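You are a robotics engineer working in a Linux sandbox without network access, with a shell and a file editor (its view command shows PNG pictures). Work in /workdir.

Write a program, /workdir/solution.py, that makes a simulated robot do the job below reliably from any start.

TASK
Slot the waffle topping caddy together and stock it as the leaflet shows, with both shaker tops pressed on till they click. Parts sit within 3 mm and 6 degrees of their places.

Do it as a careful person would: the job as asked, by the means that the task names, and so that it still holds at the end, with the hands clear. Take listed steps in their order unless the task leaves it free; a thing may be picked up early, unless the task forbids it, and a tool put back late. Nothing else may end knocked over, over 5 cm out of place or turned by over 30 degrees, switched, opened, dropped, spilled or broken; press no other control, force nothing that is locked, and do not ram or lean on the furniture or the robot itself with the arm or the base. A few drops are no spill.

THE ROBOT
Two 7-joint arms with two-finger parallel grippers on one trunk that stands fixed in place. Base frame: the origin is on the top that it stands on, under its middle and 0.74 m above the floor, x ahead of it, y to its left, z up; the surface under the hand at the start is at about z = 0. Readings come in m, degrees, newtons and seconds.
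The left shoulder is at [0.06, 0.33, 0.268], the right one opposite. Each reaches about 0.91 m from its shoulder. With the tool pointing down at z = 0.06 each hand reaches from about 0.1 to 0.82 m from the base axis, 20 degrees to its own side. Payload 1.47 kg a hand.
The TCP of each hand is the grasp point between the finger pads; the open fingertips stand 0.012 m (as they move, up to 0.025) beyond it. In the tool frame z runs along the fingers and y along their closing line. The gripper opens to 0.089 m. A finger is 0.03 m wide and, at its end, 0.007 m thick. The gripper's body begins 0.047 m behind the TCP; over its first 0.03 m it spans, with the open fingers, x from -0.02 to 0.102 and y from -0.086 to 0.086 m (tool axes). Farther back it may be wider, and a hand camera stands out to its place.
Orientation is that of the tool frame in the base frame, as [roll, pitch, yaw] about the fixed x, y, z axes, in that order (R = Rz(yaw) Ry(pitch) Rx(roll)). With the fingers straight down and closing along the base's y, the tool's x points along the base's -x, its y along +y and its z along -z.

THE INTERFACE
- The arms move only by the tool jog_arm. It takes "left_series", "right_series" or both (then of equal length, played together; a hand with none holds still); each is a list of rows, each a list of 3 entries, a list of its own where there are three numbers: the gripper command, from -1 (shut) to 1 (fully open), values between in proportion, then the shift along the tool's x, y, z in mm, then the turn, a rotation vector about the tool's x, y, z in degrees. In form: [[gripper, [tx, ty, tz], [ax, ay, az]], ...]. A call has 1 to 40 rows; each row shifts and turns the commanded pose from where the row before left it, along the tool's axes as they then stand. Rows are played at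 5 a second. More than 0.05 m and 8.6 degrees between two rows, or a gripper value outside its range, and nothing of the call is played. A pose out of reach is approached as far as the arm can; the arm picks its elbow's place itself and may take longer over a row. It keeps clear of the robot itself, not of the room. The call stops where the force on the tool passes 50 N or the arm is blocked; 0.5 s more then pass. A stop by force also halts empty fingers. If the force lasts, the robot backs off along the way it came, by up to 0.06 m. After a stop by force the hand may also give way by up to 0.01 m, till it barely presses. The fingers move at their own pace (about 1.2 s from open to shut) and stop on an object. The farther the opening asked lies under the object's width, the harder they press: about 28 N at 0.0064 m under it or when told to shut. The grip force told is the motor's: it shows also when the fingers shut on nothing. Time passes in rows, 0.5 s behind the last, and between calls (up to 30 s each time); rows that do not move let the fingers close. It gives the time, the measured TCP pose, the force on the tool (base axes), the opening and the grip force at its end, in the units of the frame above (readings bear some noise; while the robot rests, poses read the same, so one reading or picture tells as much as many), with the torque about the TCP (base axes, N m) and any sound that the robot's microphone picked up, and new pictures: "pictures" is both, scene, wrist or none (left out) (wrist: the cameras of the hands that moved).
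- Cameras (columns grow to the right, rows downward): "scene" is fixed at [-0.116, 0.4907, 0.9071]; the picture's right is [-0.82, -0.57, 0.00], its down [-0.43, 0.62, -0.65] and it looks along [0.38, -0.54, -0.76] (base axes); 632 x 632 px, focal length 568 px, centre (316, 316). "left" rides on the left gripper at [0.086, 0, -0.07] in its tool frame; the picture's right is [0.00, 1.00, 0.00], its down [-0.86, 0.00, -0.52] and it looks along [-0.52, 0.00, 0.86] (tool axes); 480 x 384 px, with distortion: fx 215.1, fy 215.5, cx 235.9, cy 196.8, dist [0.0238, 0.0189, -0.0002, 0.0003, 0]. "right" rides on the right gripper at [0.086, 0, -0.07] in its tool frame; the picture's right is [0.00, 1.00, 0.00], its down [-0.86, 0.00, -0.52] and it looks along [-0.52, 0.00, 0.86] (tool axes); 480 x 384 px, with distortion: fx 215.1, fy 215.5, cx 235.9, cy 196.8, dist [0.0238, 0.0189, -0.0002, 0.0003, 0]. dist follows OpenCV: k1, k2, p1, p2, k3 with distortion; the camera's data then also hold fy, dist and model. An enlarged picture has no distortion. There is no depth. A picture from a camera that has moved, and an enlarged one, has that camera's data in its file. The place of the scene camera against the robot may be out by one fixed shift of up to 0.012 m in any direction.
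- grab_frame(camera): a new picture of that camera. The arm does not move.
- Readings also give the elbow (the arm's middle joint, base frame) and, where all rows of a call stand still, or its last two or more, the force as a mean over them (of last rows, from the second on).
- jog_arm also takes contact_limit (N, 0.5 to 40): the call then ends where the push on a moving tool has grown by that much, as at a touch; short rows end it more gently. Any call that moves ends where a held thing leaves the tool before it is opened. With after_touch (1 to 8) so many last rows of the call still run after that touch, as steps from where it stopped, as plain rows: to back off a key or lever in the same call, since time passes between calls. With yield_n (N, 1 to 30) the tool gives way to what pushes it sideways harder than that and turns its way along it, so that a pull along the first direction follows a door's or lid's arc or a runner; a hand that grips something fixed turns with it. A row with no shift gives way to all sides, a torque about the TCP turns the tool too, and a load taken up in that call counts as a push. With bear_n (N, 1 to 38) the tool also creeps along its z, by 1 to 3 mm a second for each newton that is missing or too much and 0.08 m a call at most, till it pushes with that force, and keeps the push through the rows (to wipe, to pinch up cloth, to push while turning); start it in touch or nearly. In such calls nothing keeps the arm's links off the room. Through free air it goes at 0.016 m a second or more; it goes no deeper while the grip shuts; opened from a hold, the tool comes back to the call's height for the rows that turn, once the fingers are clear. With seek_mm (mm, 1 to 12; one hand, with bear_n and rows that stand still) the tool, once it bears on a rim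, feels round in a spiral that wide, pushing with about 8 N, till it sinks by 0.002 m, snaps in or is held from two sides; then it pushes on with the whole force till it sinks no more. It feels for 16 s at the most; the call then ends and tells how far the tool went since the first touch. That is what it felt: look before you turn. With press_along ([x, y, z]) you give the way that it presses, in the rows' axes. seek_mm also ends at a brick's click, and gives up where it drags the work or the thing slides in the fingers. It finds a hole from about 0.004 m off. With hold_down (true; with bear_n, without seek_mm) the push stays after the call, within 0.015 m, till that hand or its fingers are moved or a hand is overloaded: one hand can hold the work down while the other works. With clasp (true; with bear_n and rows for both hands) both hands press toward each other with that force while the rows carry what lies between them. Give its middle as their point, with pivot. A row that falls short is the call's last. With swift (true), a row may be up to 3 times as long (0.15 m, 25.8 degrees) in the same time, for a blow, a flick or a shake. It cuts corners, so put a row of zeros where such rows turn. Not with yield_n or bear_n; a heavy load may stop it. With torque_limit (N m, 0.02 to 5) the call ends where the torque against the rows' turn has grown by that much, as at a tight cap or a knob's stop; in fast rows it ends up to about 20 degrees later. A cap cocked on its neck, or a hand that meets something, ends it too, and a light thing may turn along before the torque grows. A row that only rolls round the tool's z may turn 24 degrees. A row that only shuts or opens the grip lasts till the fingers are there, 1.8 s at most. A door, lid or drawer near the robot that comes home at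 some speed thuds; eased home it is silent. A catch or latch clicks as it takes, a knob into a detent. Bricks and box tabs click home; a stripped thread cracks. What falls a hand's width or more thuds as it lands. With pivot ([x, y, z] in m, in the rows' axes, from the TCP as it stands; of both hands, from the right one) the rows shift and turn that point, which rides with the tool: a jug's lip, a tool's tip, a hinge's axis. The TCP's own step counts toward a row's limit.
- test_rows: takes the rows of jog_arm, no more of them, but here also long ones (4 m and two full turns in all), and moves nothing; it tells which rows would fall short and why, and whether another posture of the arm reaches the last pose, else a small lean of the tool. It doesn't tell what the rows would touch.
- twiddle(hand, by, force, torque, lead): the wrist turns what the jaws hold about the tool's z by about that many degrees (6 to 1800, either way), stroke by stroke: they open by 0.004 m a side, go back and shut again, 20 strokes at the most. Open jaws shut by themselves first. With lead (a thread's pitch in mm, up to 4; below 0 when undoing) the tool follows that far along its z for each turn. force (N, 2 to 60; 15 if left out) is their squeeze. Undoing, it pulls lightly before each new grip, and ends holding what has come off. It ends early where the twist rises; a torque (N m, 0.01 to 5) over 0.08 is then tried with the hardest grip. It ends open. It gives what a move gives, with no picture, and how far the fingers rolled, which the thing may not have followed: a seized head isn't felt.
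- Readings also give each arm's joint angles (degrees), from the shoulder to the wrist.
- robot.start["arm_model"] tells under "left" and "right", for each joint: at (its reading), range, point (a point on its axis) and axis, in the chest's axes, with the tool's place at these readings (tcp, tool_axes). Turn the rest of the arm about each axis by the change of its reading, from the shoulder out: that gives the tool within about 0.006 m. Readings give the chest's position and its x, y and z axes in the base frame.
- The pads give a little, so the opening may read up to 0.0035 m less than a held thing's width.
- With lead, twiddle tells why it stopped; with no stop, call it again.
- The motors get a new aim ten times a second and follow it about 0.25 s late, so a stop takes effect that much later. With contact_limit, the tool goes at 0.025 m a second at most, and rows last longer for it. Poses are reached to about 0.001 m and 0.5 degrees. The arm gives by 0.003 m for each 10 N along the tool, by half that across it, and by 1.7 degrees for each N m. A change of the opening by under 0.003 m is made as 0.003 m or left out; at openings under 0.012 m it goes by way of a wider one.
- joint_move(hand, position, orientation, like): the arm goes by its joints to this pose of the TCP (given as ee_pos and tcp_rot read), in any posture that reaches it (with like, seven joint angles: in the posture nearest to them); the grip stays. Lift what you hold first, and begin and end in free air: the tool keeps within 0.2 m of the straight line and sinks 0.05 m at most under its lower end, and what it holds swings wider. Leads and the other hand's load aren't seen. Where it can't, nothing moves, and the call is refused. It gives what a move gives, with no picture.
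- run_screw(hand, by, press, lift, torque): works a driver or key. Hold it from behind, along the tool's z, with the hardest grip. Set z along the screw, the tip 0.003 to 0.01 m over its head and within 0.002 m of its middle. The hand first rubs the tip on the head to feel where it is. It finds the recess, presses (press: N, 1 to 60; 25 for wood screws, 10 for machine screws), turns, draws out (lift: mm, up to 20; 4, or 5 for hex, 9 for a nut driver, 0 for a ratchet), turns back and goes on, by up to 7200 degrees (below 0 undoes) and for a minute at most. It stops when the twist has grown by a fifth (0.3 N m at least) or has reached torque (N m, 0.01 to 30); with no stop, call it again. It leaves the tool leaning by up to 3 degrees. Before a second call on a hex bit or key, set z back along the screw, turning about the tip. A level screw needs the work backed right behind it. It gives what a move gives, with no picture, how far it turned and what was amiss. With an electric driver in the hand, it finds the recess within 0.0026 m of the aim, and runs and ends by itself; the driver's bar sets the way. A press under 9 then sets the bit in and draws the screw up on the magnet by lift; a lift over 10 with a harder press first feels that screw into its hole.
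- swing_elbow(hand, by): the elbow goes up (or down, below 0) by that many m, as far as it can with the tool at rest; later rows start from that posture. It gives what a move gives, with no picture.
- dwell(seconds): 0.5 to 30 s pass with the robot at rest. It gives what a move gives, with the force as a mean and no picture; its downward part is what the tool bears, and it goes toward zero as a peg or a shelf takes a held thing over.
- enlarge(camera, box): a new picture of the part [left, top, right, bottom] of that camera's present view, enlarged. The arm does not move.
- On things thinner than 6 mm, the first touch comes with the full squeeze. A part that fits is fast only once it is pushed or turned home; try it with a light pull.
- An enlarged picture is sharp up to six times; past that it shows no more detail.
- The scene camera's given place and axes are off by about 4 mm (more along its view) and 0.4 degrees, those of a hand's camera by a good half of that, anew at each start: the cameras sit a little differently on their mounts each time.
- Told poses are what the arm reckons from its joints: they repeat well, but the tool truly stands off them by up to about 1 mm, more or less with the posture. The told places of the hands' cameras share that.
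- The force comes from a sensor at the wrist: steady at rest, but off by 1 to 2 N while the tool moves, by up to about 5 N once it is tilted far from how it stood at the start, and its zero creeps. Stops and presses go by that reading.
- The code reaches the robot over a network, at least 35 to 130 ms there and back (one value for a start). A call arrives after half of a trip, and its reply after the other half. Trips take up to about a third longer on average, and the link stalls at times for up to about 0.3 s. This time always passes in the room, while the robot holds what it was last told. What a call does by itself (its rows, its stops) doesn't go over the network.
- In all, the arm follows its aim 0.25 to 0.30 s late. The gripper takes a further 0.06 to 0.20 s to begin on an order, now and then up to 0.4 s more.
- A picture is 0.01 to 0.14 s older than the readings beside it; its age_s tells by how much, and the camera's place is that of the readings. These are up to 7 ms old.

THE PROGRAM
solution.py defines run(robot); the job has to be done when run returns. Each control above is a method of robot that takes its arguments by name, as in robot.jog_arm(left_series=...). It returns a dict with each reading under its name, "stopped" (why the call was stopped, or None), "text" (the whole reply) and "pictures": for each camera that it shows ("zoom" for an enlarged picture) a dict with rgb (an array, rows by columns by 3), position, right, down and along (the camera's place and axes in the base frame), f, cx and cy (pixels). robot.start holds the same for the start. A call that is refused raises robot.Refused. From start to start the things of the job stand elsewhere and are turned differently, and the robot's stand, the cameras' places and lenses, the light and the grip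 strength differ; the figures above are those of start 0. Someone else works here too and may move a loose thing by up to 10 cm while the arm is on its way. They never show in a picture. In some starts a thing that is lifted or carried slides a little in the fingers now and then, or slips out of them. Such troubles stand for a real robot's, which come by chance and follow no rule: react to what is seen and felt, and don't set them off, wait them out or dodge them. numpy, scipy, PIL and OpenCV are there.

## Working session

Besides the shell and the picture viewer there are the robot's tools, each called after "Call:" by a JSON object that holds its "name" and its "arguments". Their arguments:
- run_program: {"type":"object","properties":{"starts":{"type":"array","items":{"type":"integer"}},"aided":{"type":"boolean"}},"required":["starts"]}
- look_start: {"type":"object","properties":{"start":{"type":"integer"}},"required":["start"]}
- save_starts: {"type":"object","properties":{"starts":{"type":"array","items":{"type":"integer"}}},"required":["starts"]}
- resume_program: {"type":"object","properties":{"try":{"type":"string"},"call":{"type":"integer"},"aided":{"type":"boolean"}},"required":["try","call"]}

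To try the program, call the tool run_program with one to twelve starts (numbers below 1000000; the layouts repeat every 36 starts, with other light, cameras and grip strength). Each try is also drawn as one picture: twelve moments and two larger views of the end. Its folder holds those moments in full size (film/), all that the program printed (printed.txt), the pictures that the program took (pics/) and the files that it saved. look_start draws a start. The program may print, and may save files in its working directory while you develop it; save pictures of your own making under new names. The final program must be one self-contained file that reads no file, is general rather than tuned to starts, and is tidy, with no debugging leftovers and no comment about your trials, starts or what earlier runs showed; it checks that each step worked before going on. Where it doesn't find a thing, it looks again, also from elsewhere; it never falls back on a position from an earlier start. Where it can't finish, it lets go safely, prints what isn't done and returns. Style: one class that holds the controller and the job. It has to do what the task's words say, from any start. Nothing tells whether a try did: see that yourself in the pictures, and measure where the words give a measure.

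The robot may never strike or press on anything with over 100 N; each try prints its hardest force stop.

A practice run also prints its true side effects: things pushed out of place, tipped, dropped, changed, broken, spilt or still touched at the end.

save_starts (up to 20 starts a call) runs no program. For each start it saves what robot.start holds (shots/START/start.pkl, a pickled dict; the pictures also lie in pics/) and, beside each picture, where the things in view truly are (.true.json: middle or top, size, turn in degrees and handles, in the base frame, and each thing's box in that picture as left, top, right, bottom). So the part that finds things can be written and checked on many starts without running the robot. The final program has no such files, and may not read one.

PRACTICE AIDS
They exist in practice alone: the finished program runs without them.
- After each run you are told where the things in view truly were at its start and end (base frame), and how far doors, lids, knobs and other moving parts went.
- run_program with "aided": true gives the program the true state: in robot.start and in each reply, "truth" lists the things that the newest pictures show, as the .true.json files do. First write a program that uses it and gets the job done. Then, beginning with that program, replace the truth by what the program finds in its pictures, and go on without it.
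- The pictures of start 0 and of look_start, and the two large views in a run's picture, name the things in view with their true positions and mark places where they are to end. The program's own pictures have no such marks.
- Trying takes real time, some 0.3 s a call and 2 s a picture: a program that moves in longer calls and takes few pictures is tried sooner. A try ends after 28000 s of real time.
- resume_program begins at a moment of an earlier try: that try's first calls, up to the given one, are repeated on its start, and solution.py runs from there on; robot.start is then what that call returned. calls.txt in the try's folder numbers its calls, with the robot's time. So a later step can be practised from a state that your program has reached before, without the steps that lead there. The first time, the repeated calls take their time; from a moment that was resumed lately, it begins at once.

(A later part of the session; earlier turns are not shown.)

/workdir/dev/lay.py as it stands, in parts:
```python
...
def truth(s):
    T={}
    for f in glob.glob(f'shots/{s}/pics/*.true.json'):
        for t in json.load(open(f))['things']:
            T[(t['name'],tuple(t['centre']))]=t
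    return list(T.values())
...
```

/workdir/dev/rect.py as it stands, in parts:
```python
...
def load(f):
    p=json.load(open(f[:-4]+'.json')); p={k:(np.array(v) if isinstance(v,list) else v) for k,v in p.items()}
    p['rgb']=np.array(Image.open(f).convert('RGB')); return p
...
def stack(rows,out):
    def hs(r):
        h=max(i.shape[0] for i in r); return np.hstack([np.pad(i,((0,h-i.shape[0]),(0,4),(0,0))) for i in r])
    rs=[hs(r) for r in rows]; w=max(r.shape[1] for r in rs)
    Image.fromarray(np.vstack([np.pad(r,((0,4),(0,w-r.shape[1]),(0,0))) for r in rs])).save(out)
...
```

View /workdir/tmp/a.png

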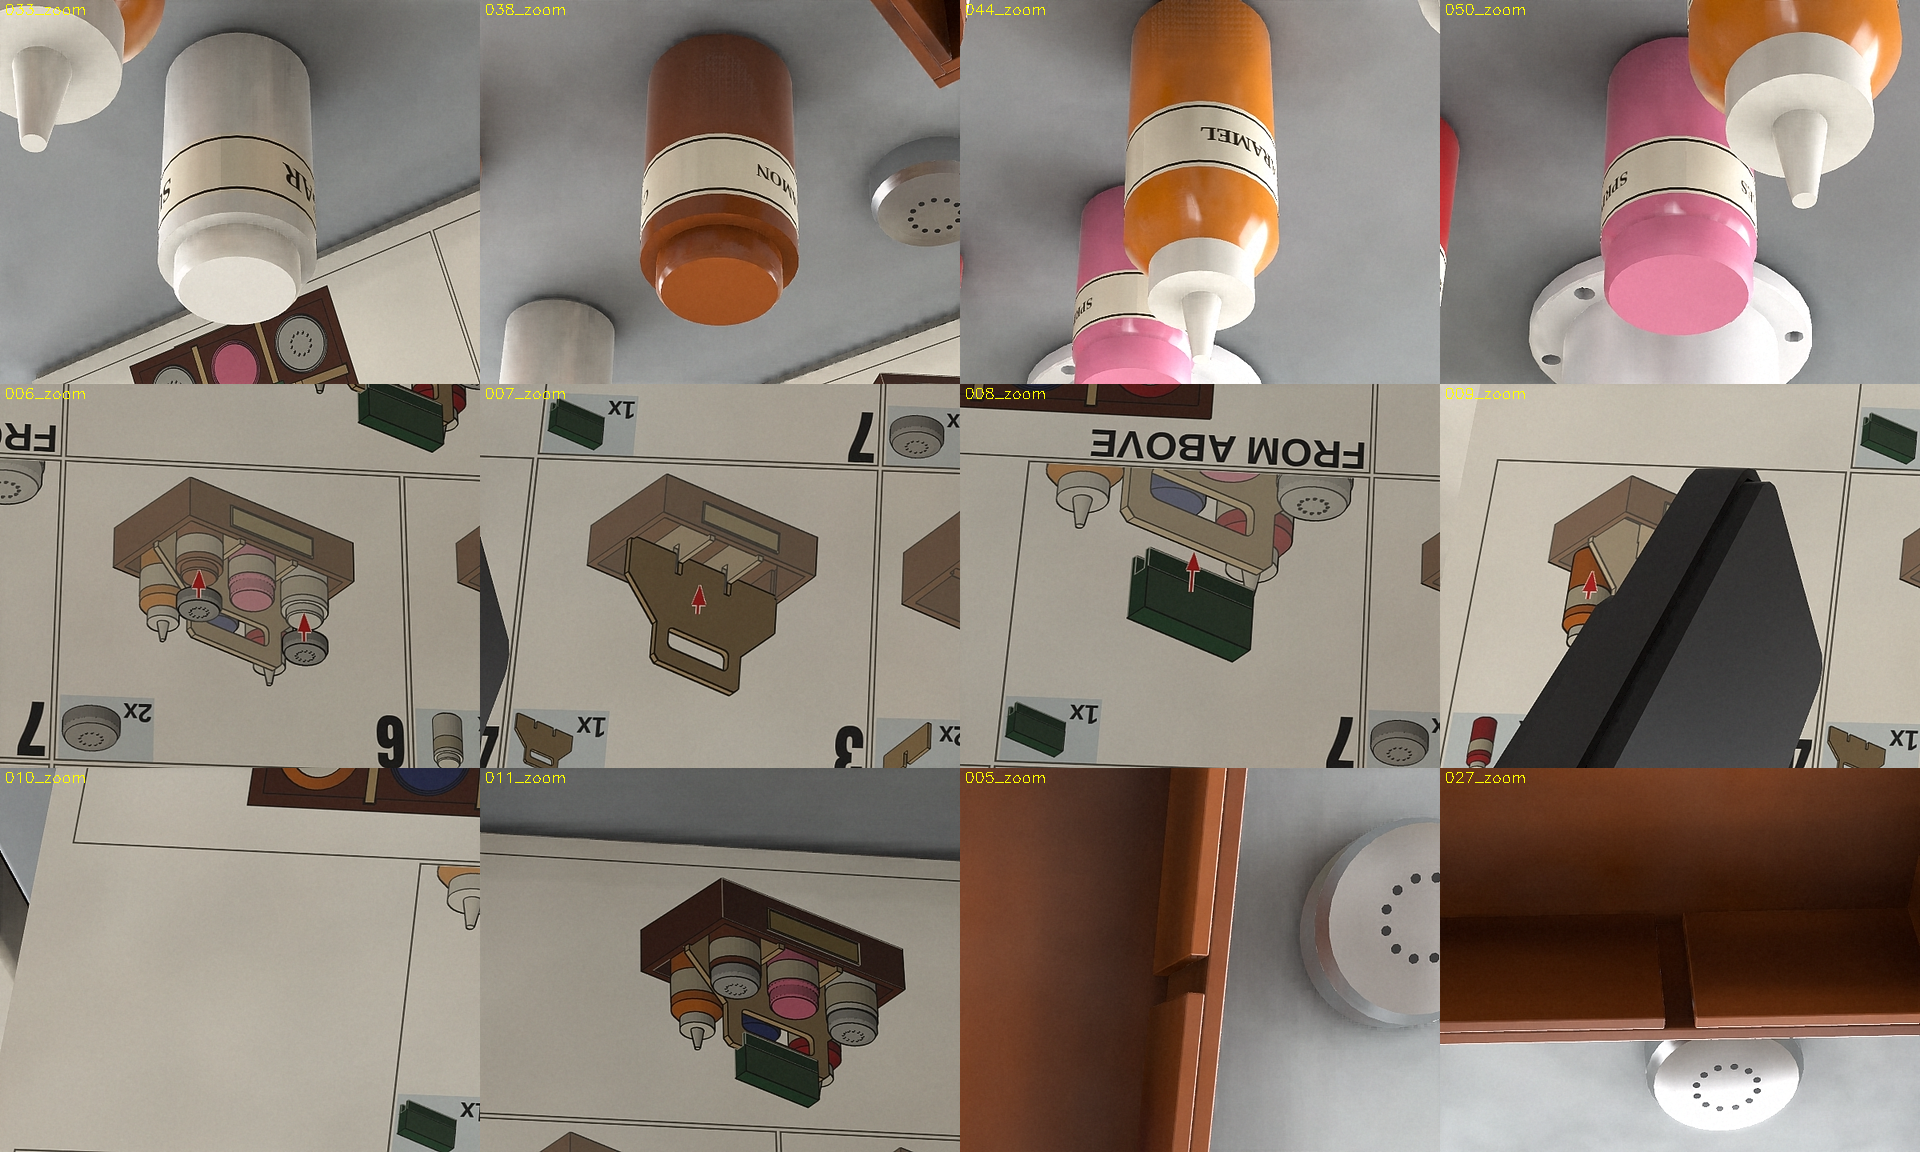

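```bash
cd /workdir && python -c "
import pickle
d=pickle.load(open('shots/0/start.pkl','rb'))
for h in ('left','right'):
    m=d['arm_model'][h]
    print(h, m if not isinstance(m,dict) else '')
    for k,v in m.items():
        if isinstance(v,list) and isinstance(v[0],dict):
            for j in v: print('  ',j)
        else: print(' ',k,v)
print([k for k in d])
import sys; sys.path.insert(0,'dev')
log,am=pickle.load(open('runs/009_start38/log.pkl','rb'))
for l in log:
    if l[0]!='scene': print(l[0],l[1][l[0]+'_ee_pos'],l[1][l[0]+'_tcp_rot'],l[1][l[0]+'_joint angles'])
"; head -12 runs/009_start38/calls.txt | cut -c1-250; df -h /workdir | tail -1
```

```text
left 
  at [82.58, -49.67, -57.08, 125.26, -39.82, 87.9, -140.63]
  range [[-175.0, 175.0], [-116.0, 118.0], [-175.0, 175.0], [-3.0, 181.0], [-175.0, 175.0], [-95.0, 178.0], [-175.0, 175.0]]
  point [[0.06, 0.33, 0.0], [0.06, 0.33, 0.0], [0.0312, 0.5515, 0.1896], [0.0772, 0.5389, 0.2114], [0.3752, 0.3593, 0.2588], [0.3752, 0.3593, 0.2588], [0.4342, 0.311, 0.1619]]
  axis [[0.0, 0.0, -1.0], [0.9916, 0.1291, 0.0], [0.0984, -0.756, -0.6471], [0.4689, 0.6088, -0.6399], [-0.7736, 0.6327, 0.0352], [0.6331, 0.774, 0.0001], [-0.0012, 0.0009, 1.0]]
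  slides [False, False, False, False, False, False, False]
  tcp [0.4344, 0.3109, 0.0121]
  tool_axes [[-1.0, -0.0015, -0.0012], [-0.0015, 1.0, -0.0009], [0.0012, -0.0009, -1.0]]
right 
  at [53.78, -9.83, -24.58, 117.78, -4.31, 71.24, -149.08]
  range [[-175.0, 175.0], [-116.0, 118.0], [-175.0, 175.0], [-3.0, 181.0], [-175.0, 175.0], [-95.0, 178.0], [-175.0, 175.0]]
  point [[0.06, -0.33, 0.0], [0.06, -0.33, 0.0], [0.0304, -0.3704, 0.2887], [0.0758, -0.3453, 0.2969], [0.3784, -0.171, 0.2598], [0.3784, -0.171, 0.2598], [0.4436, -0.132, 0.1628]]
  axis [[0.0, 0.0, 1.0], [-0.8067, 0.5909, 0.0], [-0.1009, -0.1378, 0.9853], [-0.4914, 0.868, 0.071], [0.8124, 0.4863, -0.3218], [-0.5136, 0.858, -0.0001], [-0.0001, -0.0002, -1.0]]
  slides [False, False, False, False, False, False, False]
  tcp [0.4436, -0.132, 0.013]
  tool_axes [[-1.0, 0.0003, 0.0001], [0.0003, 1.0, -0.0002], [-0.0001, -0.0002, -1.0]]
['stopped', 'text', 'time_s', 'left_ee_pos', 'left_tcp_rot', 'left_contact_force', 'left_moment', 'left_finger_gap', 'left_grip_force', 'left_joint angles', 'left_elbow', 'right_ee_pos', 'right_tcp_rot', 'right_contact_force', 'right_moment', 'right_finger_gap', 'right_grip_force', 'right_joint angles', 'right_elbow', 'chest position', 'chest axes', 'pictures', 'arm_model']
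left [0.3983, 0.4524, 0.4195] [-180.0, -13.8, 20.1] [-19.3, -32.0, -0.3, 118.8, -0.3, 79.4, 0.5]
left [0.4949, 0.212, 0.4205] [-179.6, -19.8, -15.2] [20.4, -19.8, -4.0, 111.7, -2.3, 68.2, 1.7]
left [0.3136, 0.0747, 0.4202] [-179.5, -14.1, -45.1] [45.4, -32.2, 0.2, 118.9, -0.5, 79.2, 0.5]
left [0.137, 0.0404, 0.4199] [-179.9, -5.0, -74.8] [72.5, -35.4, 1.6, 117.8, 1.0, 92.6, -0.9]
right [-0.1927, -0.5421, 0.42] [179.9, -8.3, -139.9] [-134.7, -32.8, -3.4, 117.2, -2.3, 87.3, 2.3]
right [0.0592, -0.6896, 0.42] [179.8, -14.1, -90.0] [-87.1, -32.2, -1.9, 118.9, -1.5, 79.2, 1.2]
right [0.3492, -0.6743, 0.4192] [179.9, -19.9, -49.9] [-53.4, -20.1, 2.8, 112.3, 1.2, 67.9, -1.0]
right [0.4942, -0.448, 0.4197] [-179.9, -20.0, -15.1] [-21.4, -20.1, 4.9, 112.2, 2.5, 67.9, -2.1]
right [0.3901, -0.3303, 0.42] [179.8, -8.1, 0.1] [0.0, -32.6, 0.1, 117.0, -0.2, 87.4, 0.0]
right [0.45, -0.1051, 0.4199] [179.8, -20.1, 30.2] [37.1, -20.1, -5.6, 112.2, -2.8, 67.8, 2.0]
right [0.2914, -0.054, 0.42] [179.6, -14.2, 50.3] [48.1, -32.2, 1.4, 118.9, 0.6, 79.0, -0.9]
right [0.1216, -0.0368, 0.4194] [-180.0, -5.0, 77.8] [75.3, -35.4, 1.8, 117.9, 1.1, 92.5, -1.0]
1 1.0 s jog_arm
2 2.2 s jog_arm
3 6.0 s joint_move
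4 10.9 s joint_move
5 11.7 s joint_move
6 13.4 s joint_move
7 13.5 s grab_frame
8 15.1 s joint_move
9 15.2 s grab_frame
10 16.5 s joint_move
11 16.5 s grab_frame
12 18.0 s joint_move
/dev/vda        252G  1.8G   80G   3% /
```

```bash
cd /workdir && python - <<'E'
import sys; sys.path.insert(0,'dev')
from lay import truth
import numpy as np
task=('cross divider','handle board','toppings sign','sugar shaker','cinnamon shaker','strawberry sauce bottle','caramel sauce bottle','sprinkles jar','blueberry jar','shaker top','caddy base','divider rest')
def sd(t,p):
    a=np.radians(t['yaw']);R=np.array([[np.cos(a),np.sin(a)],[-np.sin(a),np.cos(a)]])
    q=np.abs(R@(np.array(p[:2])-t['centre'][:2]))-np.array(t['size'][:2])/2
    return np.linalg.norm(np.maximum(q,0))+min(q.max(),0)
for s in range(36):
    T=truth(s); out=[]
    for a in T:
        if a['name'] not in task: continue
        for b in T:
            if b['name'] in task: continue
            d=sd(b,a['centre'])
            if d<.13: out.append((round(d*1000),a['name'].split()[0],b['name'],round(b['size'][2]*1000)))
    base=[t for t in T if t['name']=='caddy base']
    near=sorted((round(sd(base[0],a['centre'])*1000),a['name'].split()[0]) for a in T if a['name']!='caddy base')[:2] if base else ''
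    print(s,base and base[0]['centre'][:2],sorted(out)[:4],near)
E
```

```text
0 [0.289, 0.014] [(83, 'shaker', 'leaflet', 265), (91, 'sugar', 'leaflet', 265)] [(51, 'shaker'), (59, 'blueberry')]
1 [0.316, -0.316] [] [(53, 'cinnamon'), (69, 'toppings')]
2 [0.266, 0.203] [(90, 'blueberry', 'leaflet', 265), (113, 'shaker', 'leaflet', 265)] [(56, 'shaker'), (98, 'sprinkles')]
3 [0.273, 0.101] [(63, 'caramel', 'leaflet', 265), (74, 'sprinkles', 'leaflet', 265), (102, 'sugar', 'leaflet', 265), (113, 'strawberry', 'leaflet', 265)] [(59, 'toppings'), (68, 'blueberry')]
4 [0.301, 0.024] [] [(86, 'sugar'), (90, 'shaker')]
5 [0.31, -0.103] [(62, 'blueberry', 'leaflet', 265), (83, 'strawberry', 'leaflet', 265)] [(54, 'shaker'), (74, 'caramel')]
6 [] [] 
7 [0.291, -0.145] [(52, 'sugar', 'leaflet', 265), (97, 'cinnamon', 'leaflet', 265), (106, 'strawberry', 'leaflet', 265)] [(52, 'strawberry'), (72, 'toppings')]
8 [0.305, -0.018] [(64, 'sprinkles', 'leaflet', 265), (79, 'shaker', 'leaflet', 265), (93, 'toppings', 'leaflet', 265)] [(73, 'cinnamon'), (74, 'blueberry')]
9 [0.26, 0.015] [(65, 'caramel', 'leaflet', 265), (68, 'sprinkles', 'leaflet', 265), (105, 'shaker', 'leaflet', 265)] [(47, 'cinnamon'), (60, 'shaker')]
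10 [0.281, -0.012] [(52, 'cinnamon', 'leaflet', 265), (65, 'shaker', 'leaflet', 265), (82, 'caramel', 'leaflet', 265)] [(74, 'toppings'), (88, 'blueberry')]
11 [0.266, 0.047] [(55, 'strawberry', 'leaflet', 265), (76, 'caramel', 'leaflet', 265), (114, 'shaker', 'leaflet', 265)] [(46, 'sugar'), (54, 'shaker')]
12 [0.294, 0.063] [(102, 'strawberry', 'leaflet', 265), (105, 'blueberry', 'leaflet', 265)] [(66, 'blueberry'), (74, 'sprinkles')]
13 [0.268, -0.141] [(67, 'blueberry', 'leaflet', 265), (74, 'shaker', 'leaflet', 265), (82, 'strawberry', 'leaflet', 265)] [(74, 'cinnamon'), (83, 'caramel')]
14 [0.26, 0.01] [(68, 'sprinkles', 'leaflet', 265), (87, 'caramel', 'leaflet', 265), (107, 'cinnamon', 'leaflet', 265)] [(44, 'strawberry'), (65, 'toppings')]
15 [0.285, 0.164] [(46, 'caramel', 'leaflet', 265)] [(50, 'sprinkles'), (77, 'blueberry')]
16 [0.306, 0.069] [(100, 'shaker', 'leaflet', 265), (117, 'sugar', 'leaflet', 265)] [(50, 'shaker'), (58, 'sugar')]
17 [0.253, -0.101] [(64, 'sprinkles', 'leaflet', 265), (70, 'strawberry', 'leaflet', 265)] [(56, 'caramel'), (71, 'toppings')]
18 [0.307, -0.059] [(77, 'strawberry', 'leaflet', 265), (100, 'blueberry', 'leaflet', 265)] [(43, 'shaker'), (46, 'shaker')]
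19 [0.297, 0.056] [(52, 'blueberry', 'leaflet', 265), (122, 'sugar', 'leaflet', 265)] [(66, 'shaker'), (76, 'caramel')]
20 [0.289, 0.033] [(80, 'caramel', 'leaflet', 265), (121, 'sugar', 'leaflet', 265)] [(50, 'shaker'), (85, 'strawberry')]
21 [0.287, -0.075] [(62, 'strawberry', 'leaflet', 265), (84, 'sprinkles', 'leaflet', 265), (86, 'shaker', 'leaflet', 265)] [(52, 'cinnamon'), (139, 'shaker')]
22 [0.257, 0.062] [(66, 'blueberry', 'leaflet', 265), (114, 'cinnamon', 'leaflet', 265), (123, 'sugar', 'leaflet', 265)] [(48, 'sprinkles'), (55, 'cinnamon')]
23 [0.296, 0.074] [(65, 'shaker', 'leaflet', 265)] [(70, 'sugar'), (84, 'toppings')]
24 [0.28, -0.082] [(97, 'shaker', 'leaflet', 265), (112, 'blueberry', 'leaflet', 265)] [(50, 'blueberry'), (55, 'toppings')]
25 [0.263, 0.098] [(56, 'blueberry', 'leaflet', 265), (113, 'cinnamon', 'leaflet', 265)] [(46, 'shaker'), (55, 'sugar')]
26 [0.308, 0.113] [(87, 'caramel', 'leaflet', 265), (96, 'blueberry', 'leaflet', 265)] [(44, 'cinnamon'), (59, 'sugar')]
27 [0.277, 0.163] [(60, 'strawberry', 'leaflet', 265), (97, 'blueberry', 'leaflet', 265), (116, 'toppings', 'leaflet', 265), (127, 'cinnamon', 'leaflet', 265)] [(47, 'cinnamon'), (69, 'caramel')]
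28 [0.3, 0.134] [(58, 'shaker', 'leaflet', 265), (123, 'caramel', 'leaflet', 265)] [(47, 'caramel'), (52, 'cinnamon')]
29 [0.293, -0.069] [(121, 'shaker', 'leaflet', 265), (125, 'sugar', 'leaflet', 265)] [(52, 'blueberry'), (56, 'sugar')]
30 [0.291, 0.142] [(122, 'cinnamon', 'leaflet', 265)] [(56, 'shaker'), (59, 'sprinkles')]
31 [0.264, 0.049] [(126, 'sprinkles', 'leaflet', 265), (126, 'strawberry', 'leaflet', 265)] [(77, 'sugar'), (96, 'blueberry')]
32 [0.292, -0.043] [(65, 'shaker', 'leaflet', 265), (103, 'caramel', 'leaflet', 265)] [(60, 'blueberry'), (60, 'shaker')]
33 [0.288, 0.001] [(106, 'sprinkles', 'leaflet', 265), (107, 'strawberry', 'leaflet', 265), (117, 'blueberry', 'leaflet', 265), (122, 'caramel', 'leaflet', 265)] [(49, 'caramel'), (51, 'toppings')]
34 [] [] 
35 [0.285, 0.043] [(71, 'sprinkles', 'leaflet', 265), (111, 'shaker', 'leaflet', 265)] [(46, 'cinnamon'), (47, 'sugar')]
```

```bash
mkdir -p /workdir/src && cd /workdir && cat > src/00_head.py <<'E'
"""Slots the waffle topping caddy together and stocks it as its leaflet shows.

Lengths are in mm, angles in degrees and poses are 4x4 matrices in the robot's base frame.
A thing's own frame lies in the middle of its foot, with x along its length and z up.
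"""
from types import SimpleNamespace

import cv2
import numpy as np
from scipy.spatial.transform import Rotation

HANDS = ("left", "right")
MIRROR = {"left": -1, "right": 1}
FULL_GAP = 89.0
FLIGHT_HEIGHT = 400.0

# Room that a thing takes up, as upright prisms: x, y, half length, half width, rounding, height.
PRISMS = {
    "base": [(0, 62.5, 102.5, 4, 0, 48), (0, -62.5, 102.5, 4, 0, 48), (98.5, 0, 4, 66, 0, 48), (-98.5, 0, 4, 66, 0, 48)],
    "rest": [(0, 0, 80, 77, 0, 21)],
    "divider": [(0, 0, 62, 3, 0, 46)],
    "board": [(0, 0, 98, 4, 0, 58), (0, 0, 84, 4, 0, 72), (0, 0, 70, 4, 0, 86), (0, 0, 56, 4, 0, 134)],
    "sign": [(0, 0, 40, 8.5, 0, 44)],
    "bottle": [(0, 0, 0, 0, 24, 92), (0, 0, 0, 0, 16, 111), (0, 0, 0, 0, 6, 130)],
    "jar": [(0, 0, 0, 0, 24, 72), (0, 0, 0, 0, 22, 87)],
    "shaker": [(0, 0, 0, 0, 24, 74), (0, 0, 0, 0, 19, 86)],
    "top": [(0, 0, 0, 0, 23.3, 17)],
    "leaflet": [(0, 10 * i, 210, 96.5 - 10 * i, 0, min(28 * (i + 1), 265)) for i in range(10)],
    "post": [(-33, 0, 102, 30, 0, 80), (10, 0, 0, 0, 48, 80)],
}
# How a thing is held: its width, the opening on the way to it, the fingertips' height over its foot.
GRIPS = {
    "divider": (6, 20, 30), "board": (8, 32, 113), "sign": (17, 41, 22),
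    "bottle": (48, 68, 67), "jar": (48, 68, 53), "shaker": (48, 68, 56), "top": (46.6, 66, 3),
}
ROUND = ("bottle", "jar", "shaker", "top")

# The caddy in the frame of its base, whose y points from the labelled front to the back.
FLOOR, RIM = 5.0, 48.0
GROOVE_X, CELL_X, CELL_Y = 32.5, 65.0, 31.3
# The stock in the order of the leaflet's rows, each with its kind and its cell.
STOCK = {
    "blueberry jar": ("jar", 0, 1), "strawberry bottle": ("bottle", -1, 1), "caramel bottle": ("bottle", 1, 1),
    "sprinkles jar": ("jar", 0, -1), "sugar shaker": ("shaker", -1, -1), "cinnamon shaker": ("shaker", 1, -1),
}


def frame(x=0.0, y=0.0, z=0.0, yaw=0.0):
    """The upright pose at a place."""
    pose = turn(0, 0, yaw)
    pose[:3, 3] = x, y, z
    return pose


def turn(*vector):
    """The pose that only turns, by a rotation vector."""
    pose = np.eye(4)
    pose[:3, :3] = Rotation.from_rotvec(vector, degrees=True).as_matrix()
    return pose


def pointing_down(lean):
    """The tool's attitude with its x ahead and its body leaning towards its camera."""
    return turn(180, 0, 0) @ turn(0, -lean, 0)


def shifted(pose, x=0.0, y=0.0, z=0.0):
    """The pose moved along the base's axes."""
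    return frame(x, y, z) @ pose


def at_height(pose, z):
    return shifted(pose, z=z - pose[2, 3])


def carried(pose, points):
    """Points of a frame, given in the frame that its pose is given in."""
    return np.asarray(points, float) @ pose[:3, :3].T + pose[:3, 3]


def rotation_vector(pose):
    return Rotation.from_matrix(pose[:3, :3]).as_rotvec(degrees=True)


def bearing(vector):
    return np.degrees(np.arctan2(vector[1], vector[0]))


def wrapped(angle, period=360):
    return (angle + period / 2) % period - period / 2


def box_points(x, y, z, spacing):
    """A lattice that fills a box, given by its ranges."""
    axes = [np.linspace(a, b, int(abs(b - a) / spacing) + 2) for a, b in (x, y, z)]
    return np.stack(np.meshgrid(*axes), -1).reshape(-1, 3)


def tip_reach(gap):
    """How far the fingertips stand beyond the TCP: they swing on links."""
    return 12 + np.sqrt(55 ** 2 - (gap / 2 - 9) ** 2) - 42


inverse = np.linalg.inv
norm = np.linalg.norm


class CaddyJob:
    """Controls both arms and does the job with them."""

    def __init__(self, robot):
        self.robot = robot
        self.reading = robot.start
        chest = np.array(robot.start["chest position"])
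        self.shoulder = {hand: 1000 * (chest + robot.start["arm_model"][hand]["point"][0]) for hand in HANDS}
        self.aim = {hand: self.tool(hand) for hand in HANDS}
        self.opening = {hand: FULL_GAP for hand in HANDS}
        self.load = {hand: None for hand in HANDS}
        self.things = {}
        self.add("post", "post", frame())

    def add(self, name, kind, pose):
        self.things[name] = SimpleNamespace(name=name, kind=kind, pose=pose, seat=None)
        return self.things[name]
E
cat > src/10_motion.py <<'E'

    # ------------------------------------------------------------------ moving

    def tool(self, hand):
        """The pose of the TCP as last read."""
        pose = frame(*1000 * np.array(self.reading[hand + "_ee_pos"]))
        pose[:3, :3] = Rotation.from_euler("xyz", self.reading[hand + "_tcp_rot"], degrees=True).as_matrix()
        return pose

    def gap(self, hand):
        return 1000 * self.reading[hand + "_finger_gap"]

    def rows(self, hand, way, stride):
        """Rows that lead from the hand's aim through the poses of a way, none longer than stride."""
        grip = float(np.clip(2 * self.opening[hand] / FULL_GAP - 1, -1, 1))
        rows, pose = [], self.aim[hand]
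        for goal in way:
            shift, spin = goal[:3, 3] - pose[:3, 3], rotation_vector(inverse(pose) @ goal)
            count = int(max(norm(shift) / stride, norm(spin) / (stride / 5))) + 1
            for _ in range(count):
                rows.append([grip, (shift / count @ pose[:3, :3]).tolist(), (spin / count).tolist()])
                pose = pose @ turn(*spin / count)
            pose = goal
        return rows

    def move(self, hand, way, stride=40.0, **options):
        """Moves through the poses of a way and tells whether the move ran to its end."""
        rows = self.rows(hand, way, stride)
        for first in range(0, len(rows), 40):
            self.reading = self.robot.jog_arm(**{hand + "_series": rows[first:first + 40]}, pictures="none", **options)
            if self.reading["stopped"]:
                break
        error = inverse(way[-1]) @ self.tool(hand)
        followed = not self.reading["stopped"] and norm(error[:3, 3]) < 2.5 and norm(rotation_vector(error)) < 1.2
        self.aim[hand] = way[-1] if followed else self.tool(hand)
        return not self.reading["stopped"]

    def go(self, hand, way, stride=40.0):
        """Moves through free air and makes sure of the arrival."""
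        for _ in range(3):
            if not self.move(hand, way, stride):
                raise RuntimeError(f"the {hand} arm was stopped ({self.reading['stopped']})")
            if self.aim[hand] is way[-1]:
                return
            way = way[-1:]
        if norm(self.tool(hand)[:3, 3] - way[-1][:3, 3]) > 8:
            raise RuntimeError(f"the {hand} arm fell short")

    def set_fingers(self, hand, opening):
        self.opening[hand] = opening
        self.move(hand, [self.aim[hand]])

    def reaches(self, hand, way):
        """Whether the arm can follow a way from where it stands."""
        try:
            reply = self.robot.test_rows(**{hand + "_series": self.rows(hand, way, 1000)})
        except self.robot.Refused:
            return False
        return "every row is in reach" in reply["text"]

    def polar(self, hand, pose):
        """Bearing and distance of a tool pose from the shoulder, and the tool's yaw against that bearing."""
        offset = pose[:2, 3] - self.shoulder[hand][:2]
        return bearing(offset), norm(offset), wrapped(bearing(pose[:, 0]) - bearing(offset))

    def around_shoulder(self, hand, azimuth, radius, height, twist=0.0):
        x, y, _ = self.shoulder[hand]
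        return frame(x, y, height, azimuth) @ frame(radius, 0, 0, twist)

    def arc(self, hand, start, end):
        """A way between two poses that swings round the shoulder and keeps the wrist within its range."""
        first, last = (np.r_[self.polar(hand, pose), pose[2, 3]] for pose in (start, end))
        tilts = [frame(yaw=-bearing(pose[:, 0])) @ pose for pose in (start, end)]
        change = rotation_vector(inverse(tilts[0]) @ tilts[1])
        count = int(np.max(np.abs(last - first) / (15, 150, 45, 300))) + 1
        way = []
        for part in np.arange(1, count) / count:
            azimuth, radius, twist, height = first + part * (last - first)
            tilt = turn(*rotation_vector(tilts[0])) @ turn(*part * change)
            way.append(self.around_shoulder(hand, azimuth, radius, height, twist) @ tilt)
        return way + [end]

    def fly(self, hand, pose):
        """Takes an empty hand to a pose high over the table, with the elbow up over the line to it."""
        if self.aim[hand][2, 3] < FLIGHT_HEIGHT - 60:
            self.move(hand, [at_height(self.aim[hand], FLIGHT_HEIGHT - 40)])
        azimuth, _, twist = self.polar(hand, pose)
        like = [MIRROR[hand] * azimuth, -20, 0, 115, 0, 75, -MIRROR[hand] * np.clip(twist, -170, 170)]
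        angles = Rotation.from_matrix(pose[:3, :3]).as_euler("xyz", degrees=True)
        try:
            self.reading = self.robot.joint_move(hand=hand, position=(pose[:3, 3] / 1000).tolist(),
                                                 orientation=angles.tolist(), like=[float(a) for a in like])
        except self.robot.Refused:
            way = self.arc(hand, self.aim[hand], pose)
            return self.reaches(hand, way) and self.move(hand, way)
        self.aim[hand] = self.tool(hand)
        return not self.reading["stopped"]

    def park(self, hand):
        """Swings an arm out to its own side, away from the work."""
        pose = self.around_shoulder(hand, -80 * MIRROR[hand], 380, 420) @ pointing_down(0)
        if norm(pose[:3, 3] - self.tool(hand)[:3, 3]) > 20:
            self.fly(hand, pose)
E
cat > src/20_plan.py <<'E'

    # ---------------------------------------------------------------- planning

    @staticmethod
    def hand_points(gap):
        """Points that fill the gripper and its camera, in the tool frame."""
        tip, inner, knuckle = tip_reach(gap), gap / 2, 53 + 0.39 * gap
        side = [box_points((-15, 15), (inner, inner + 7), (tip - 38, tip), 9),
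                box_points((-8.5, 8.5), (inner + 7, inner + 13), (tip - 38, tip - 9), 9),
                box_points((-7, 7), (50, knuckle), (-52, -41), 9)]
        side += [np.linspace((x, inner + 13, tip - 38), (x, knuckle, -41), 7) for x in (-8, 8)]
        side = np.vstack(side)
        rim = np.radians(np.arange(0, 360, 20))
        wrist = [np.c_[45 * np.cos(rim), 45 * np.sin(rim), np.full(len(rim), z)] for z in range(-80, -260, -25)]
        return np.vstack([side, side * (1, -1, 1), box_points((-20, 28), (-50, 50), (-77, -46), 16),
                          box_points((28, 102), (-25, 25), (-95, -50), 16), *wrist])

    @staticmethod
    def foot_points(kind):
        """Points over the underside of a thing, in its own frame."""
        _, _, length, width, rounding, _ = PRISMS[kind][0]
        return box_points((-length - rounding, length + rounding), (-width - rounding, width + rounding), (0, 0), 14)

    def prisms(self, without=()):
        """The prisms of the things that stand about: x, y, cos, sin, half length, half width, rounding, top."""
        table = []
        for thing in self.things.values():
            if thing.name not in without:
                yaw = np.radians(bearing(thing.pose[:, 0]))
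                for x, y, length, width, rounding, height in PRISMS[thing.kind]:
                    x, y, top = carried(thing.pose, (x, y, height))
                    table.append((x, y, np.cos(yaw), np.sin(yaw), length, width, rounding, top))
        return np.array(table)

    @staticmethod
    def separation(points, prisms):
        """For each point and prism, how far the point lies beside the prism and how far above it."""
        x, y, cos, sin, length, width, rounding, top = prisms.T
        dx, dy = points[:, :1] - x, points[:, 1:2] - y
        along, across = np.abs(cos * dx + sin * dy) - length, np.abs(cos * dy - sin * dx) - width
        beside = np.hypot(np.maximum(along, 0), np.maximum(across, 0)) + np.minimum(np.maximum(along, across), 0)
        return beside - rounding, points[:, 2:] - top

    def clearance(self, points, prisms):
        beside, above = self.separation(points, prisms)
        return np.min(np.maximum(beside, above))

    def route(self, hand, start, end, points, prisms):
        """A way that rises from one pose, passes over everything and comes to stand over another pose."""
        height = max(start[2, 3], end[2, 3])
        level = [at_height(start, height)] + self.arc(hand, at_height(start, height), at_height(end, height))
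        swept = [carried(pose, points) for pose in level]
        rise = 0.0
        for a, b in zip(swept, swept[1:]):
            for part in np.linspace(0, 1, int(norm(b - a, axis=1).max() / 20) + 2):
                beside, above = self.separation(a + part * (b - a), prisms)
                rise = max(rise, 15 - np.min(above[beside < 20], initial=15))
        return [shifted(pose, z=rise) for pose in level]

    def strain(self, hand, pose):
        """A cost for how near a tool pose lies to the limits of the arm."""
        wrist = carried(pose, (0, 0, -247)) - self.shoulder[hand]
        stretch = np.hypot(norm(wrist[:2]) - 76, wrist[2])
        _, radius, twist = self.polar(hand, pose)
        camera = norm(carried(pose, (102, 0, -70))[:2] - self.shoulder[hand][:2])
        if not 95 < stretch < 655 or camera < 85:
            return np.inf
        excess = [(170 - stretch) / 20, (stretch - 560) / 30, (abs(twist) - 125) / 25, (170 - camera) / 40]
        return np.sum(np.maximum(excess, 0) ** 2) + abs(twist) / 400 + radius / 1000

    @staticmethod
    def grasp(kind, lean):
        """The tool's pose in the frame of the thing that it holds."""
        width, _, tips = GRIPS[kind]
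        corner = 15 * abs(np.sin(np.radians(lean)))
        return frame(z=tips + corner * (0.8 if kind in ROUND else 0.0)) @ pointing_down(lean) @ frame(z=-tip_reach(width))

    def options(self, thing, goals, hands=HANDS, beside=()):
        """Ways to take a thing and to set it at one of its goals, the best first."""
        width, opening, _ = GRIPS[thing.kind]
        prisms = self.prisms(without=(thing.name, *beside))
        open_hand, shut_hand = self.hand_points(opening), self.hand_points(width + 6)
        spins = range(0, 360, 15) if thing.kind in ROUND else (0, 180)

        def crowding(points):
            room = min(self.clearance(points, prisms), points[:, 2].min() + 1)
            return 40 / room if room > 1 else np.inf

        found = []
        for lean in (0, 10, 20, 30, -10, -20):
            grasp = self.grasp(thing.kind, lean)
            tight = [crowding(carried(goal @ grasp, shut_hand)) for goal in goals]
            for spin in spins:
                pick = thing.pose @ frame(yaw=spin) @ grasp
                cost = crowding(carried(pick, open_hand)) + abs(lean) / 6
                for hand in hands:
                    for goal, crowded in zip(goals, tight):
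                        total = cost + crowded / 4 + self.strain(hand, pick) + self.strain(hand, goal @ grasp)
                        if np.isfinite(total):
                            found.append(SimpleNamespace(cost=total, hand=hand, spin=spin, grasp=grasp, goal=goal))
        return sorted(found, key=lambda option: option.cost)
E
cat > dev/build.py <<'E'
"""usage: build.py [extra dev files...]  -> solution.py"""
import sys, glob
src = ''.join(open(f).read() for f in sorted(glob.glob('/workdir/src/*.py')))
for f in sys.argv[1:]:
    src += '\n\n' + open('/workdir/dev/' + f).read()
compile(src, 'solution.py', 'exec')
open('/workdir/solution.py', 'w').write(src)
print(src.count('\n'), 'lines')
E
cat > dev/x_aid.py <<'E'
NAMES={'cross divider':'divider','handle board':'board','toppings sign':'sign','shaker top':'top','caddy base':'base','divider rest':'rest','leaflet':'leaflet',
 'sugar shaker':'shaker','cinnamon shaker':'shaker','strawberry sauce bottle':'bottle','caramel sauce bottle':'bottle','sprinkles jar':'jar','blueberry jar':'jar'}
def tpose(t): return frame(t['centre'][0]*1000,t['centre'][1]*1000,t['foot_top_z'][0]*1000,t['yaw'])
class Aid(CaddyJob):
    def truth(self,hand,show=()):
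        T=self.robot.grab_frame(camera=hand)['truth']
        for t in T:
            if any(s in t['name'] for s in show): print('   T',t['name'],t['centre'],t['yaw'],t['tilt'],t['foot_top_z'])
        return T
    def learn(self,T):
        for t in T:
            k=NAMES.get(t['name'])
            if not k: continue
            p=tpose(t)
            if any(o.kind==k and norm(o.pose[:2,3]-p[:2,3])<20 for o in self.things.values()): continue
            n=t['name'].replace(' sauce','') if k in('bottle','jar','shaker') else k
            if k in('divider','top','leaflet'): n=k+' '+str(1+sum(o.kind==k for o in self.things.values()))
            self.add(n,k,p)
    def say(self,tag,hand):
        r=self.reading; e=self.tool(hand)
        print(tag,round(r['time_s'],1),np.round(e[:3,3],1),r[hand+'_tcp_rot'],'F',r[hand+'_contact_force'],'M',r[hand+'_moment'],'gap',round(self.gap(hand),1),r[hand+'_grip_force'],r['stopped'])
E
cat > dev/x1.py <<'E'
def run(robot):
    j=Aid(robot); j.learn(robot.start['truth'])
    print({k:np.round(t.pose[:3,3]) for k,t in j.things.items()})
    base=j.things['base']; board=j.things['board']
    d=sorted([t for t in j.things.values() if t.kind=='divider'],key=lambda t:-norm(t.pose[:2,3]-board.pose[:2,3]))[0]
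    goals=[base.pose@frame(-GROOVE_X,0,FLOOR,y) for y in(90,-90)]
    o=j.options(d,goals)[0]; h=o.hand; print(o.cost,h,o.spin)
    j.park('left' if h=='right' else 'right')
    pick=d.pose@frame(yaw=o.spin)@o.grasp
    j.opening[h]=20
    print(j.fly(h,at_height(pick,380)))
    j.go(h,[shifted(pick,z=60)]); j.say('hover',h)
    j.move(h,[pick],5,contact_limit=5); j.say('down',h)
    j.set_fingers(h,0); j.say('shut',h); print(j.reading['text'])
    j.go(h,[shifted(pick,z=30)],10); j.say('lift',h); j.truth(h,['divider'])
    put=o.goal@o.grasp
    pts=np.vstack([j.hand_points(6),carried(inverse(o.grasp),j.foot_points('divider'))])
    way=j.route(h,j.aim[h],shifted(put,z=60),pts,j.prisms([d.name])); print([np.round(w[:3,3]) for w in way],j.reaches(h,way))
    j.go(h,way+[shifted(put,z=60)]); j.say('over',h); j.truth(h,['divider','base'])
    robot.enlarge(camera=h,box=[160,40,320,168])
    for dx,dy in [(0,0),(0,.5),(0,-.5),(0,1),(0,-1),(0,1.5),(0,-1.5),(0,2),(0,-2),(.5,0),(-.5,0),(1,0),(-1,0),(1.5,0),(-1.5,0),(2,0),(-2,0)]:
        g=o.goal@frame(dx,dy)@o.grasp
        j.go(h,[shifted(g,z=54),shifted(g,z=46)],8)
        ok=j.move(h,[shifted(g,z=38)],1,contact_limit=3)
        e=inverse(o.goal)@j.tool(h)@inverse(o.grasp)
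        print(dx,dy,ok,np.round(e[:3,3],2),np.round(rotation_vector(e),2),j.reading[h+'_contact_force'],j.reading[h+'_moment'])
        if not ok and dy==2: print(j.reading['text'])
        j.go(h,[shifted(g,z=50)],4)
    j.truth(h,['divider','base'])
E
python dev/build.py x_aid.py x1.py
```

```text
382 lines
```

Call:
{"name": "run_program", "arguments": {"starts": [0], "aided": true}}

```text
start 0: the program ran to its end; ended at 95 s after 65 calls; force stops 0; side effects: tc cross0 is still touched; picture: runs/013_start0/film.png
truly, at the start (base frame, m): cross divider middle [0.408, 0.213, 0.028], turned -67.0 degrees; cross divider middle [0.459, 0.235, 0.028], turned -67.0 degrees; handle board middle [0.509, 0.256, 0.072], turned -67.0 degrees; toppings sign middle [0.221, 0.202, 0.022], turned 80.0 degrees; sugar shaker middle [0.411, -0.317, 0.043], turned -29.0 degrees; cinnamon shaker middle [0.344, -0.169, 0.043], turned 159.0 degrees; strawberry sauce bottle middle [0.142, -0.195, 0.065], turned 1.0 degrees; caramel sauce bottle middle [0.3, -0.275, 0.065], turned -114.0 degrees; sprinkles jar middle [0.201, -0.283, 0.044], turned -165.0 degrees; blueberry jar middle [0.161, -0.016, 0.044], turned -93.0 degrees; shaker top middle [0.409, 0.058, 0.009], turned -13.0 degrees; shaker top middle [0.432, -0.14, 0.009], turned 33.0 degrees; divider rest middle [0.459, 0.235, 0.011], turned -67.0 degrees; leaflet middle [0.6, -0.309, 0.133], turned -94.0 degrees; caddy base middle [0.289, 0.014, 0.024], turned -93.0 degrees; scrap tray middle [0.433, 0.571, 0.015], turned -93.0 degrees
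truly, at the end (base frame, m): cross divider middle [0.288, 0.046, 0.078], turned -3.0 degrees; cross divider middle [0.458, 0.234, 0.028], turned -67.0 degrees; handle board middle [0.509, 0.256, 0.072], turned -67.0 degrees; toppings sign middle [0.221, 0.202, 0.022], turned 80.0 degrees; sugar shaker middle [0.411, -0.317, 0.043], turned -29.0 degrees; cinnamon shaker middle [0.344, -0.169, 0.043], turned 159.0 degrees; strawberry sauce bottle middle [0.142, -0.195, 0.065], turned 1.0 degrees; caramel sauce bottle middle [0.3, -0.275, 0.065], turned -114.0 degrees; sprinkles jar middle [0.201, -0.283, 0.044], turned -165.0 degrees; blueberry jar middle [0.161, -0.016, 0.044], turned -93.0 degrees; shaker top middle [0.409, 0.058, 0.009], turned -13.0 degrees; caddy base middle [0.288, 0.015, 0.024], turned -93.0 degrees; divider rest middle [0.458, 0.234, 0.011], turned -67.0 degrees
 [0.1, -0.3, 0.0] [-0.01, 0.0, -0.01]
0 -0.5 True [ 0.18  0.24 37.73] [ 0.  -0.2  0.1] [0.1, -0.1, -0.2] [0.01, 0.01, 0.01]
0 1 True [ 0.36  0.55 36.93] [ 0.  -0.2  0.1] [-0.1, -0.7, -0.2] [0.05, -0.01, 0.0]
0 -1 False [-0.05 -1.07 43.53] [ 0.  -0.2  0.1] [0.0, 0.2, -0.1] [-0.01, 0.01, 0.0]
0 1.5 True [2.000e-02 1.240e+00 3.813e+01] [ 0.  -0.2  0.1] [0.2, -0.2, -0.2] [-0.02, 0.03, -0.02]
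0 -1.5 False [ 1.3  -1.9  43.63] [ 0.1 -0.2  0.1] [-0.3, 0.1, 0.4] [0.01, -0.04, 0.01]
0 2 False [-0.8   2.42 40.93] [ 0.1  0.4 -0. ] [0.0, -0.2, -0.3] [0.03, 0.02, 0.01]
time_s: 55.9
left_ee_pos: [0.2904, 0.0488, 0.1006]
left_tcp_rot: [-179.9, 0.4, -3.0]
left_contact_force: [0.0, -0.2, -0.3]
left_moment: [0.03, 0.02, 0.01]
left_finger_gap: 0.006
left_grip_force: 27.2
left_joint angles: [25.0, -8.4, 25.9, 148.6, 6.2, 39.5, 43.0]
left_elbow: [0.054, 0.3081, 0.5651]
right_ee_pos: [0.1259, -0.7041, 0.4198]
right_tcp_rot: [-179.9, -0.1, -80.2]
right_contact_force: [0.0, 0.3, 0.0]
right_moment: [-0.04, 0.0, -0.01]
right_finger_gap: 0.0887
right_grip_force: 0.0
right_joint angles: [-76.8, -16.4, -2.6, 102.1, -0.6, 94.2, 0.8]
right_elbow: [0.0501, -0.2991, 0.5641]
left joints allow a turn about the tool's z of: [220.0, -170.0]
chest position: [-0.0001, -0.0001, 0.268]
chest axes: [[1.0, 0.0, 0.0], [0.0, 1.0, 0.0], [0.0, 0.0, 1.0]]
stopped in row 9 (left hand): the force on the tool changed by as much as was asked; the commanded pose now lies on the row's line, as far along as the tool got
0 -2 False [-0.13 -1.67 43.63] [-0.1 -0.3 -0. ] [0.1, 0.0, 0.6] [0.03, 0.02, 0.0]
0.5 0 False [ 0.41 -0.33 43.73] [-0.1 -0.1 -0. ] [-0.2, -0.1, 0.7] [0.03, -0.01, 0.01]
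-0.5 0 False [ 0.18  0.75 42.03] [ 0.3  0.2 -0. ] [-0.1, 0.3, -0.2] [0.02, 0.0, 0.02]
1 0 False [ 0.88  0.29 42.23] [ 0.  -0.1  0. ] [0.2, 0.3, 0.1] [0.01, 0.06, 0.03]
-1 0 False [-1.57 -0.84 43.63] [-0.1 -0.1 -0. ] [-0.2, 0.1, 0.9] [0.01, 0.03, 0.01]
1.5 0 False [ 1.27  0.31 42.63] [-0.1 -0.1 -0. ] [-0.4, 0.1, 0.1] [0.04, -0.01, 0.02]
-1.5 0 False [-1.12  0.6  41.83] [ 0.   0.3 -0.1] [-0.1, -0.2, -0.1] [0.02, -0.02, 0.01]
2 0 False [ 1.94 -0.64 43.83] [-0.1  0.2 -0.1] [-0.2, -0.2, 0.6] [0.01, -0.05, 0.0]
-2 0 False [-1.72  0.44 41.83] [ 0.3 -0.1 -0.1] [-0.1, 0.1, 0.0] [0.02, 0.0, 0.01]
   T cross divider [0.288, 0.046, 0.078] -3.0 0 [0.054, 0.101]
   T cross divider [0.458, 0.234, 0.028] -67.0 0 [0.005, 0.051]
   T caddy base [0.288, 0.015, 0.024] -93.0 0 [0.0, 0.048]
   T divider rest [0.458, 0.234, 0.011] -67.0 0 [0.0, 0.021]
```

```bash
cd /workdir && head -42 runs/013_start0/printed.txt | cut -c1-260; ls runs/013_start0/pics | grep png
```

```text
{'post': array([0., 0., 0.]), 'divider 1': array([408., 213.,   5.]), 'divider 2': array([459., 235.,   5.]), 'board': array([509., 256.,   5.]), 'sign': array([221., 202.,   0.]), 'sugar shaker': array([ 411., -317.,    0.]), 'cinnamon shaker': array([ 344., 
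4.190835561932639 left 0
True
hover 10.9 [407.4 212.4 120.2] [179.9, 0.0, -66.7] F [-0.1, -0.1, 0.0] M [0.03, 0.0, 0.01] gap 19.6 0.0 None
down 14.2 [407.7 212.2  60.2] [179.9, -0.1, -66.8] F [-0.2, 0.0, 0.0] M [0.0, -0.02, 0.01] gap 19.6 0.0 None
shut 15.6 [407.8 212.2  60.2] [-180.0, -0.1, -66.7] F [0.2, -0.2, -0.1] M [0.05, -0.02, 0.01] gap 6.0 27.4 None
time_s: 15.6
left_ee_pos: [0.4078, 0.2122, 0.0602]
left_tcp_rot: [-180.0, -0.1, -66.7]
left_contact_force: [0.2, -0.2, -0.1]
left_mean force: [-0.02, -0.16, 0.06]
left_moment: [0.05, -0.02, 0.01]
left_finger_gap: 0.006
left_grip_force: 27.4
left_joint angles: [18.4, -0.7, 0.2, 149.9, 0.2, 30.8, -48.2]
left_elbow: [0.1058, 0.3141, 0.562]
right_ee_pos: [0.1259, -0.7041, 0.4198]
right_tcp_rot: [-179.9, -0.1, -80.2]
right_contact_force: [-0.1, 0.3, 0.2]
right_mean force: [-0.06, 0.26, 0.13]
right_moment: [-0.04, -0.01, -0.01]
right_finger_gap: 0.0887
right_grip_force: 0.1
right_joint angles: [-76.9, -16.4, -2.6, 102.1, -0.6, 94.2, 0.8]
right_elbow: [0.0501, -0.2991, 0.5641]
left joints allow a turn about the tool's z of: [120.0, -220.0]
chest position: [-0.0001, -0.0001, 0.268]
chest axes: [[1.0, 0.0, 0.0], [0.0, 1.0, 0.0], [0.0, 0.0, 1.0]]
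lift 17.0 [407.4 211.8  90.9] [179.9, -0.1, -66.8] F [0.0, 0.1, -0.3] M [-0.01, 0.02, 0.0] gap 6.0 27.6 None
   T cross divider [0.407, 0.212, 0.059] -67.0 0 [0.036, 0.082]
   T cross divider [0.458, 0.234, 0.028] -67.0 0 [0.005, 0.051]
   T divider rest [0.458, 0.234, 0.011] -67.0 0 [0.0, 0.021]
[array([408., 213., 120.]), array([380., 150., 120.]), array([340.,  94., 120.]), array([291.,  46., 120.])] True
over 20.0 [290.2  45.2 120.7] [179.7, 0.1, -2.8] F [-0.2, 0.0, -0.3] M [0.0, -0.02, 0.0] gap 6.0 27.2 None
   T cross divider [0.29, 0.045, 0.088] -3.0 0 [0.065, 0.112]
   T cross divider [0.458, 0.234, 0.028] -67.0 0 [0.005, 0.051]
   T caddy base [0.289, 0.014, 0.024] -93.0 0 [0.0, 0.048]
   T divider rest [0.458, 0.234, 0.011] -67.0 0 [0.0, 0.021]
0 0 False [-0.12 -1.74 43.33] [-0.3  0.2  0.1] [0.0, 0.2, 0.9] [0.05, 0.07, -0.02]
0 0.5 True [ 0.57  0.37 37.43] [ 0.  -0.2  0.1] [0.1, -0.3, 0.0] [-0.01, 0.0, -0.01]
0 -0.5 True [ 0.18  0.24 37.73] [ 0.  -0.2  0.1] [0.1, -0.1, -0.2] [0.01, 0.01, 0.01]
0 1 True [ 0.36  0.55 36.93] [ 0.  -0.2  0.1] [-0.1, -0.7, -0.2] [0.05, -0.01, 0.0]
000_left.png
000_right.png
000_scene.png
011_left.png
015_left.png
016_zoom.png
081_left.png
```

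```bash
cd /workdir && python - <<'E'
s=open('dev/x1.py').read()
i=s.index("    for dx,dy in [(0,0)")
s=s[:i]+'''    def err(): 
        e=inverse(o.goal)@j.tool(h)@inverse(o.grasp); return np.round(e[:3,3],2).tolist(),np.round(rotation_vector(e),2).tolist(),j.reading[h+'_contact_force'],j.reading['time_s']
    for mode in('own','seek'):
      for dx,dy in [(0,2),(2,0),(-2,-2),(-1.5,1.5),(0,-3)]:
        g=o.goal@frame(dx,dy)@o.grasp
        j.go(h,[shifted(g,z=54),shifted(g,z=45)],8)
        print(mode,dx,dy,err())
        if mode=='seek':
            j.move(h,[j.aim[h]]*5,bear_n=8,seek_mm=4); print(j.reading['text'].split('chest axes')[1].split('\\n',1)[-1]); print('  ',err())
        else:
            g=j.aim[h]
            j.move(h,[g]*4,bear_n=3); print('   bear',err())
            for r in(.8,1.6,2.4,3.2):
                n=int(r*8)+2
                g=at_height(g,j.tool(h)[2,3])
                j.move(h,[shifted(g,r*np.cos(a),r*np.sin(a)) for a in np.linspace(0,2*np.pi,n)],bear_n=3); print('   ring',r,err(),j.reading['stopped'])
                if err()[0][2]<41: break
        j.aim[h]=j.tool(h)
        j.go(h,[at_height(j.aim[h],put[2,3]+52)],4)
        j.truth(h,['base'])
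'''
open('dev/x1.py','w').write(s.replace("j.say(","0 and j.say(").replace("print(j.reading['text'])\n","pass\n"))
E
python dev/build.py x_aid.py x1.py
```

```text
393 lines
```

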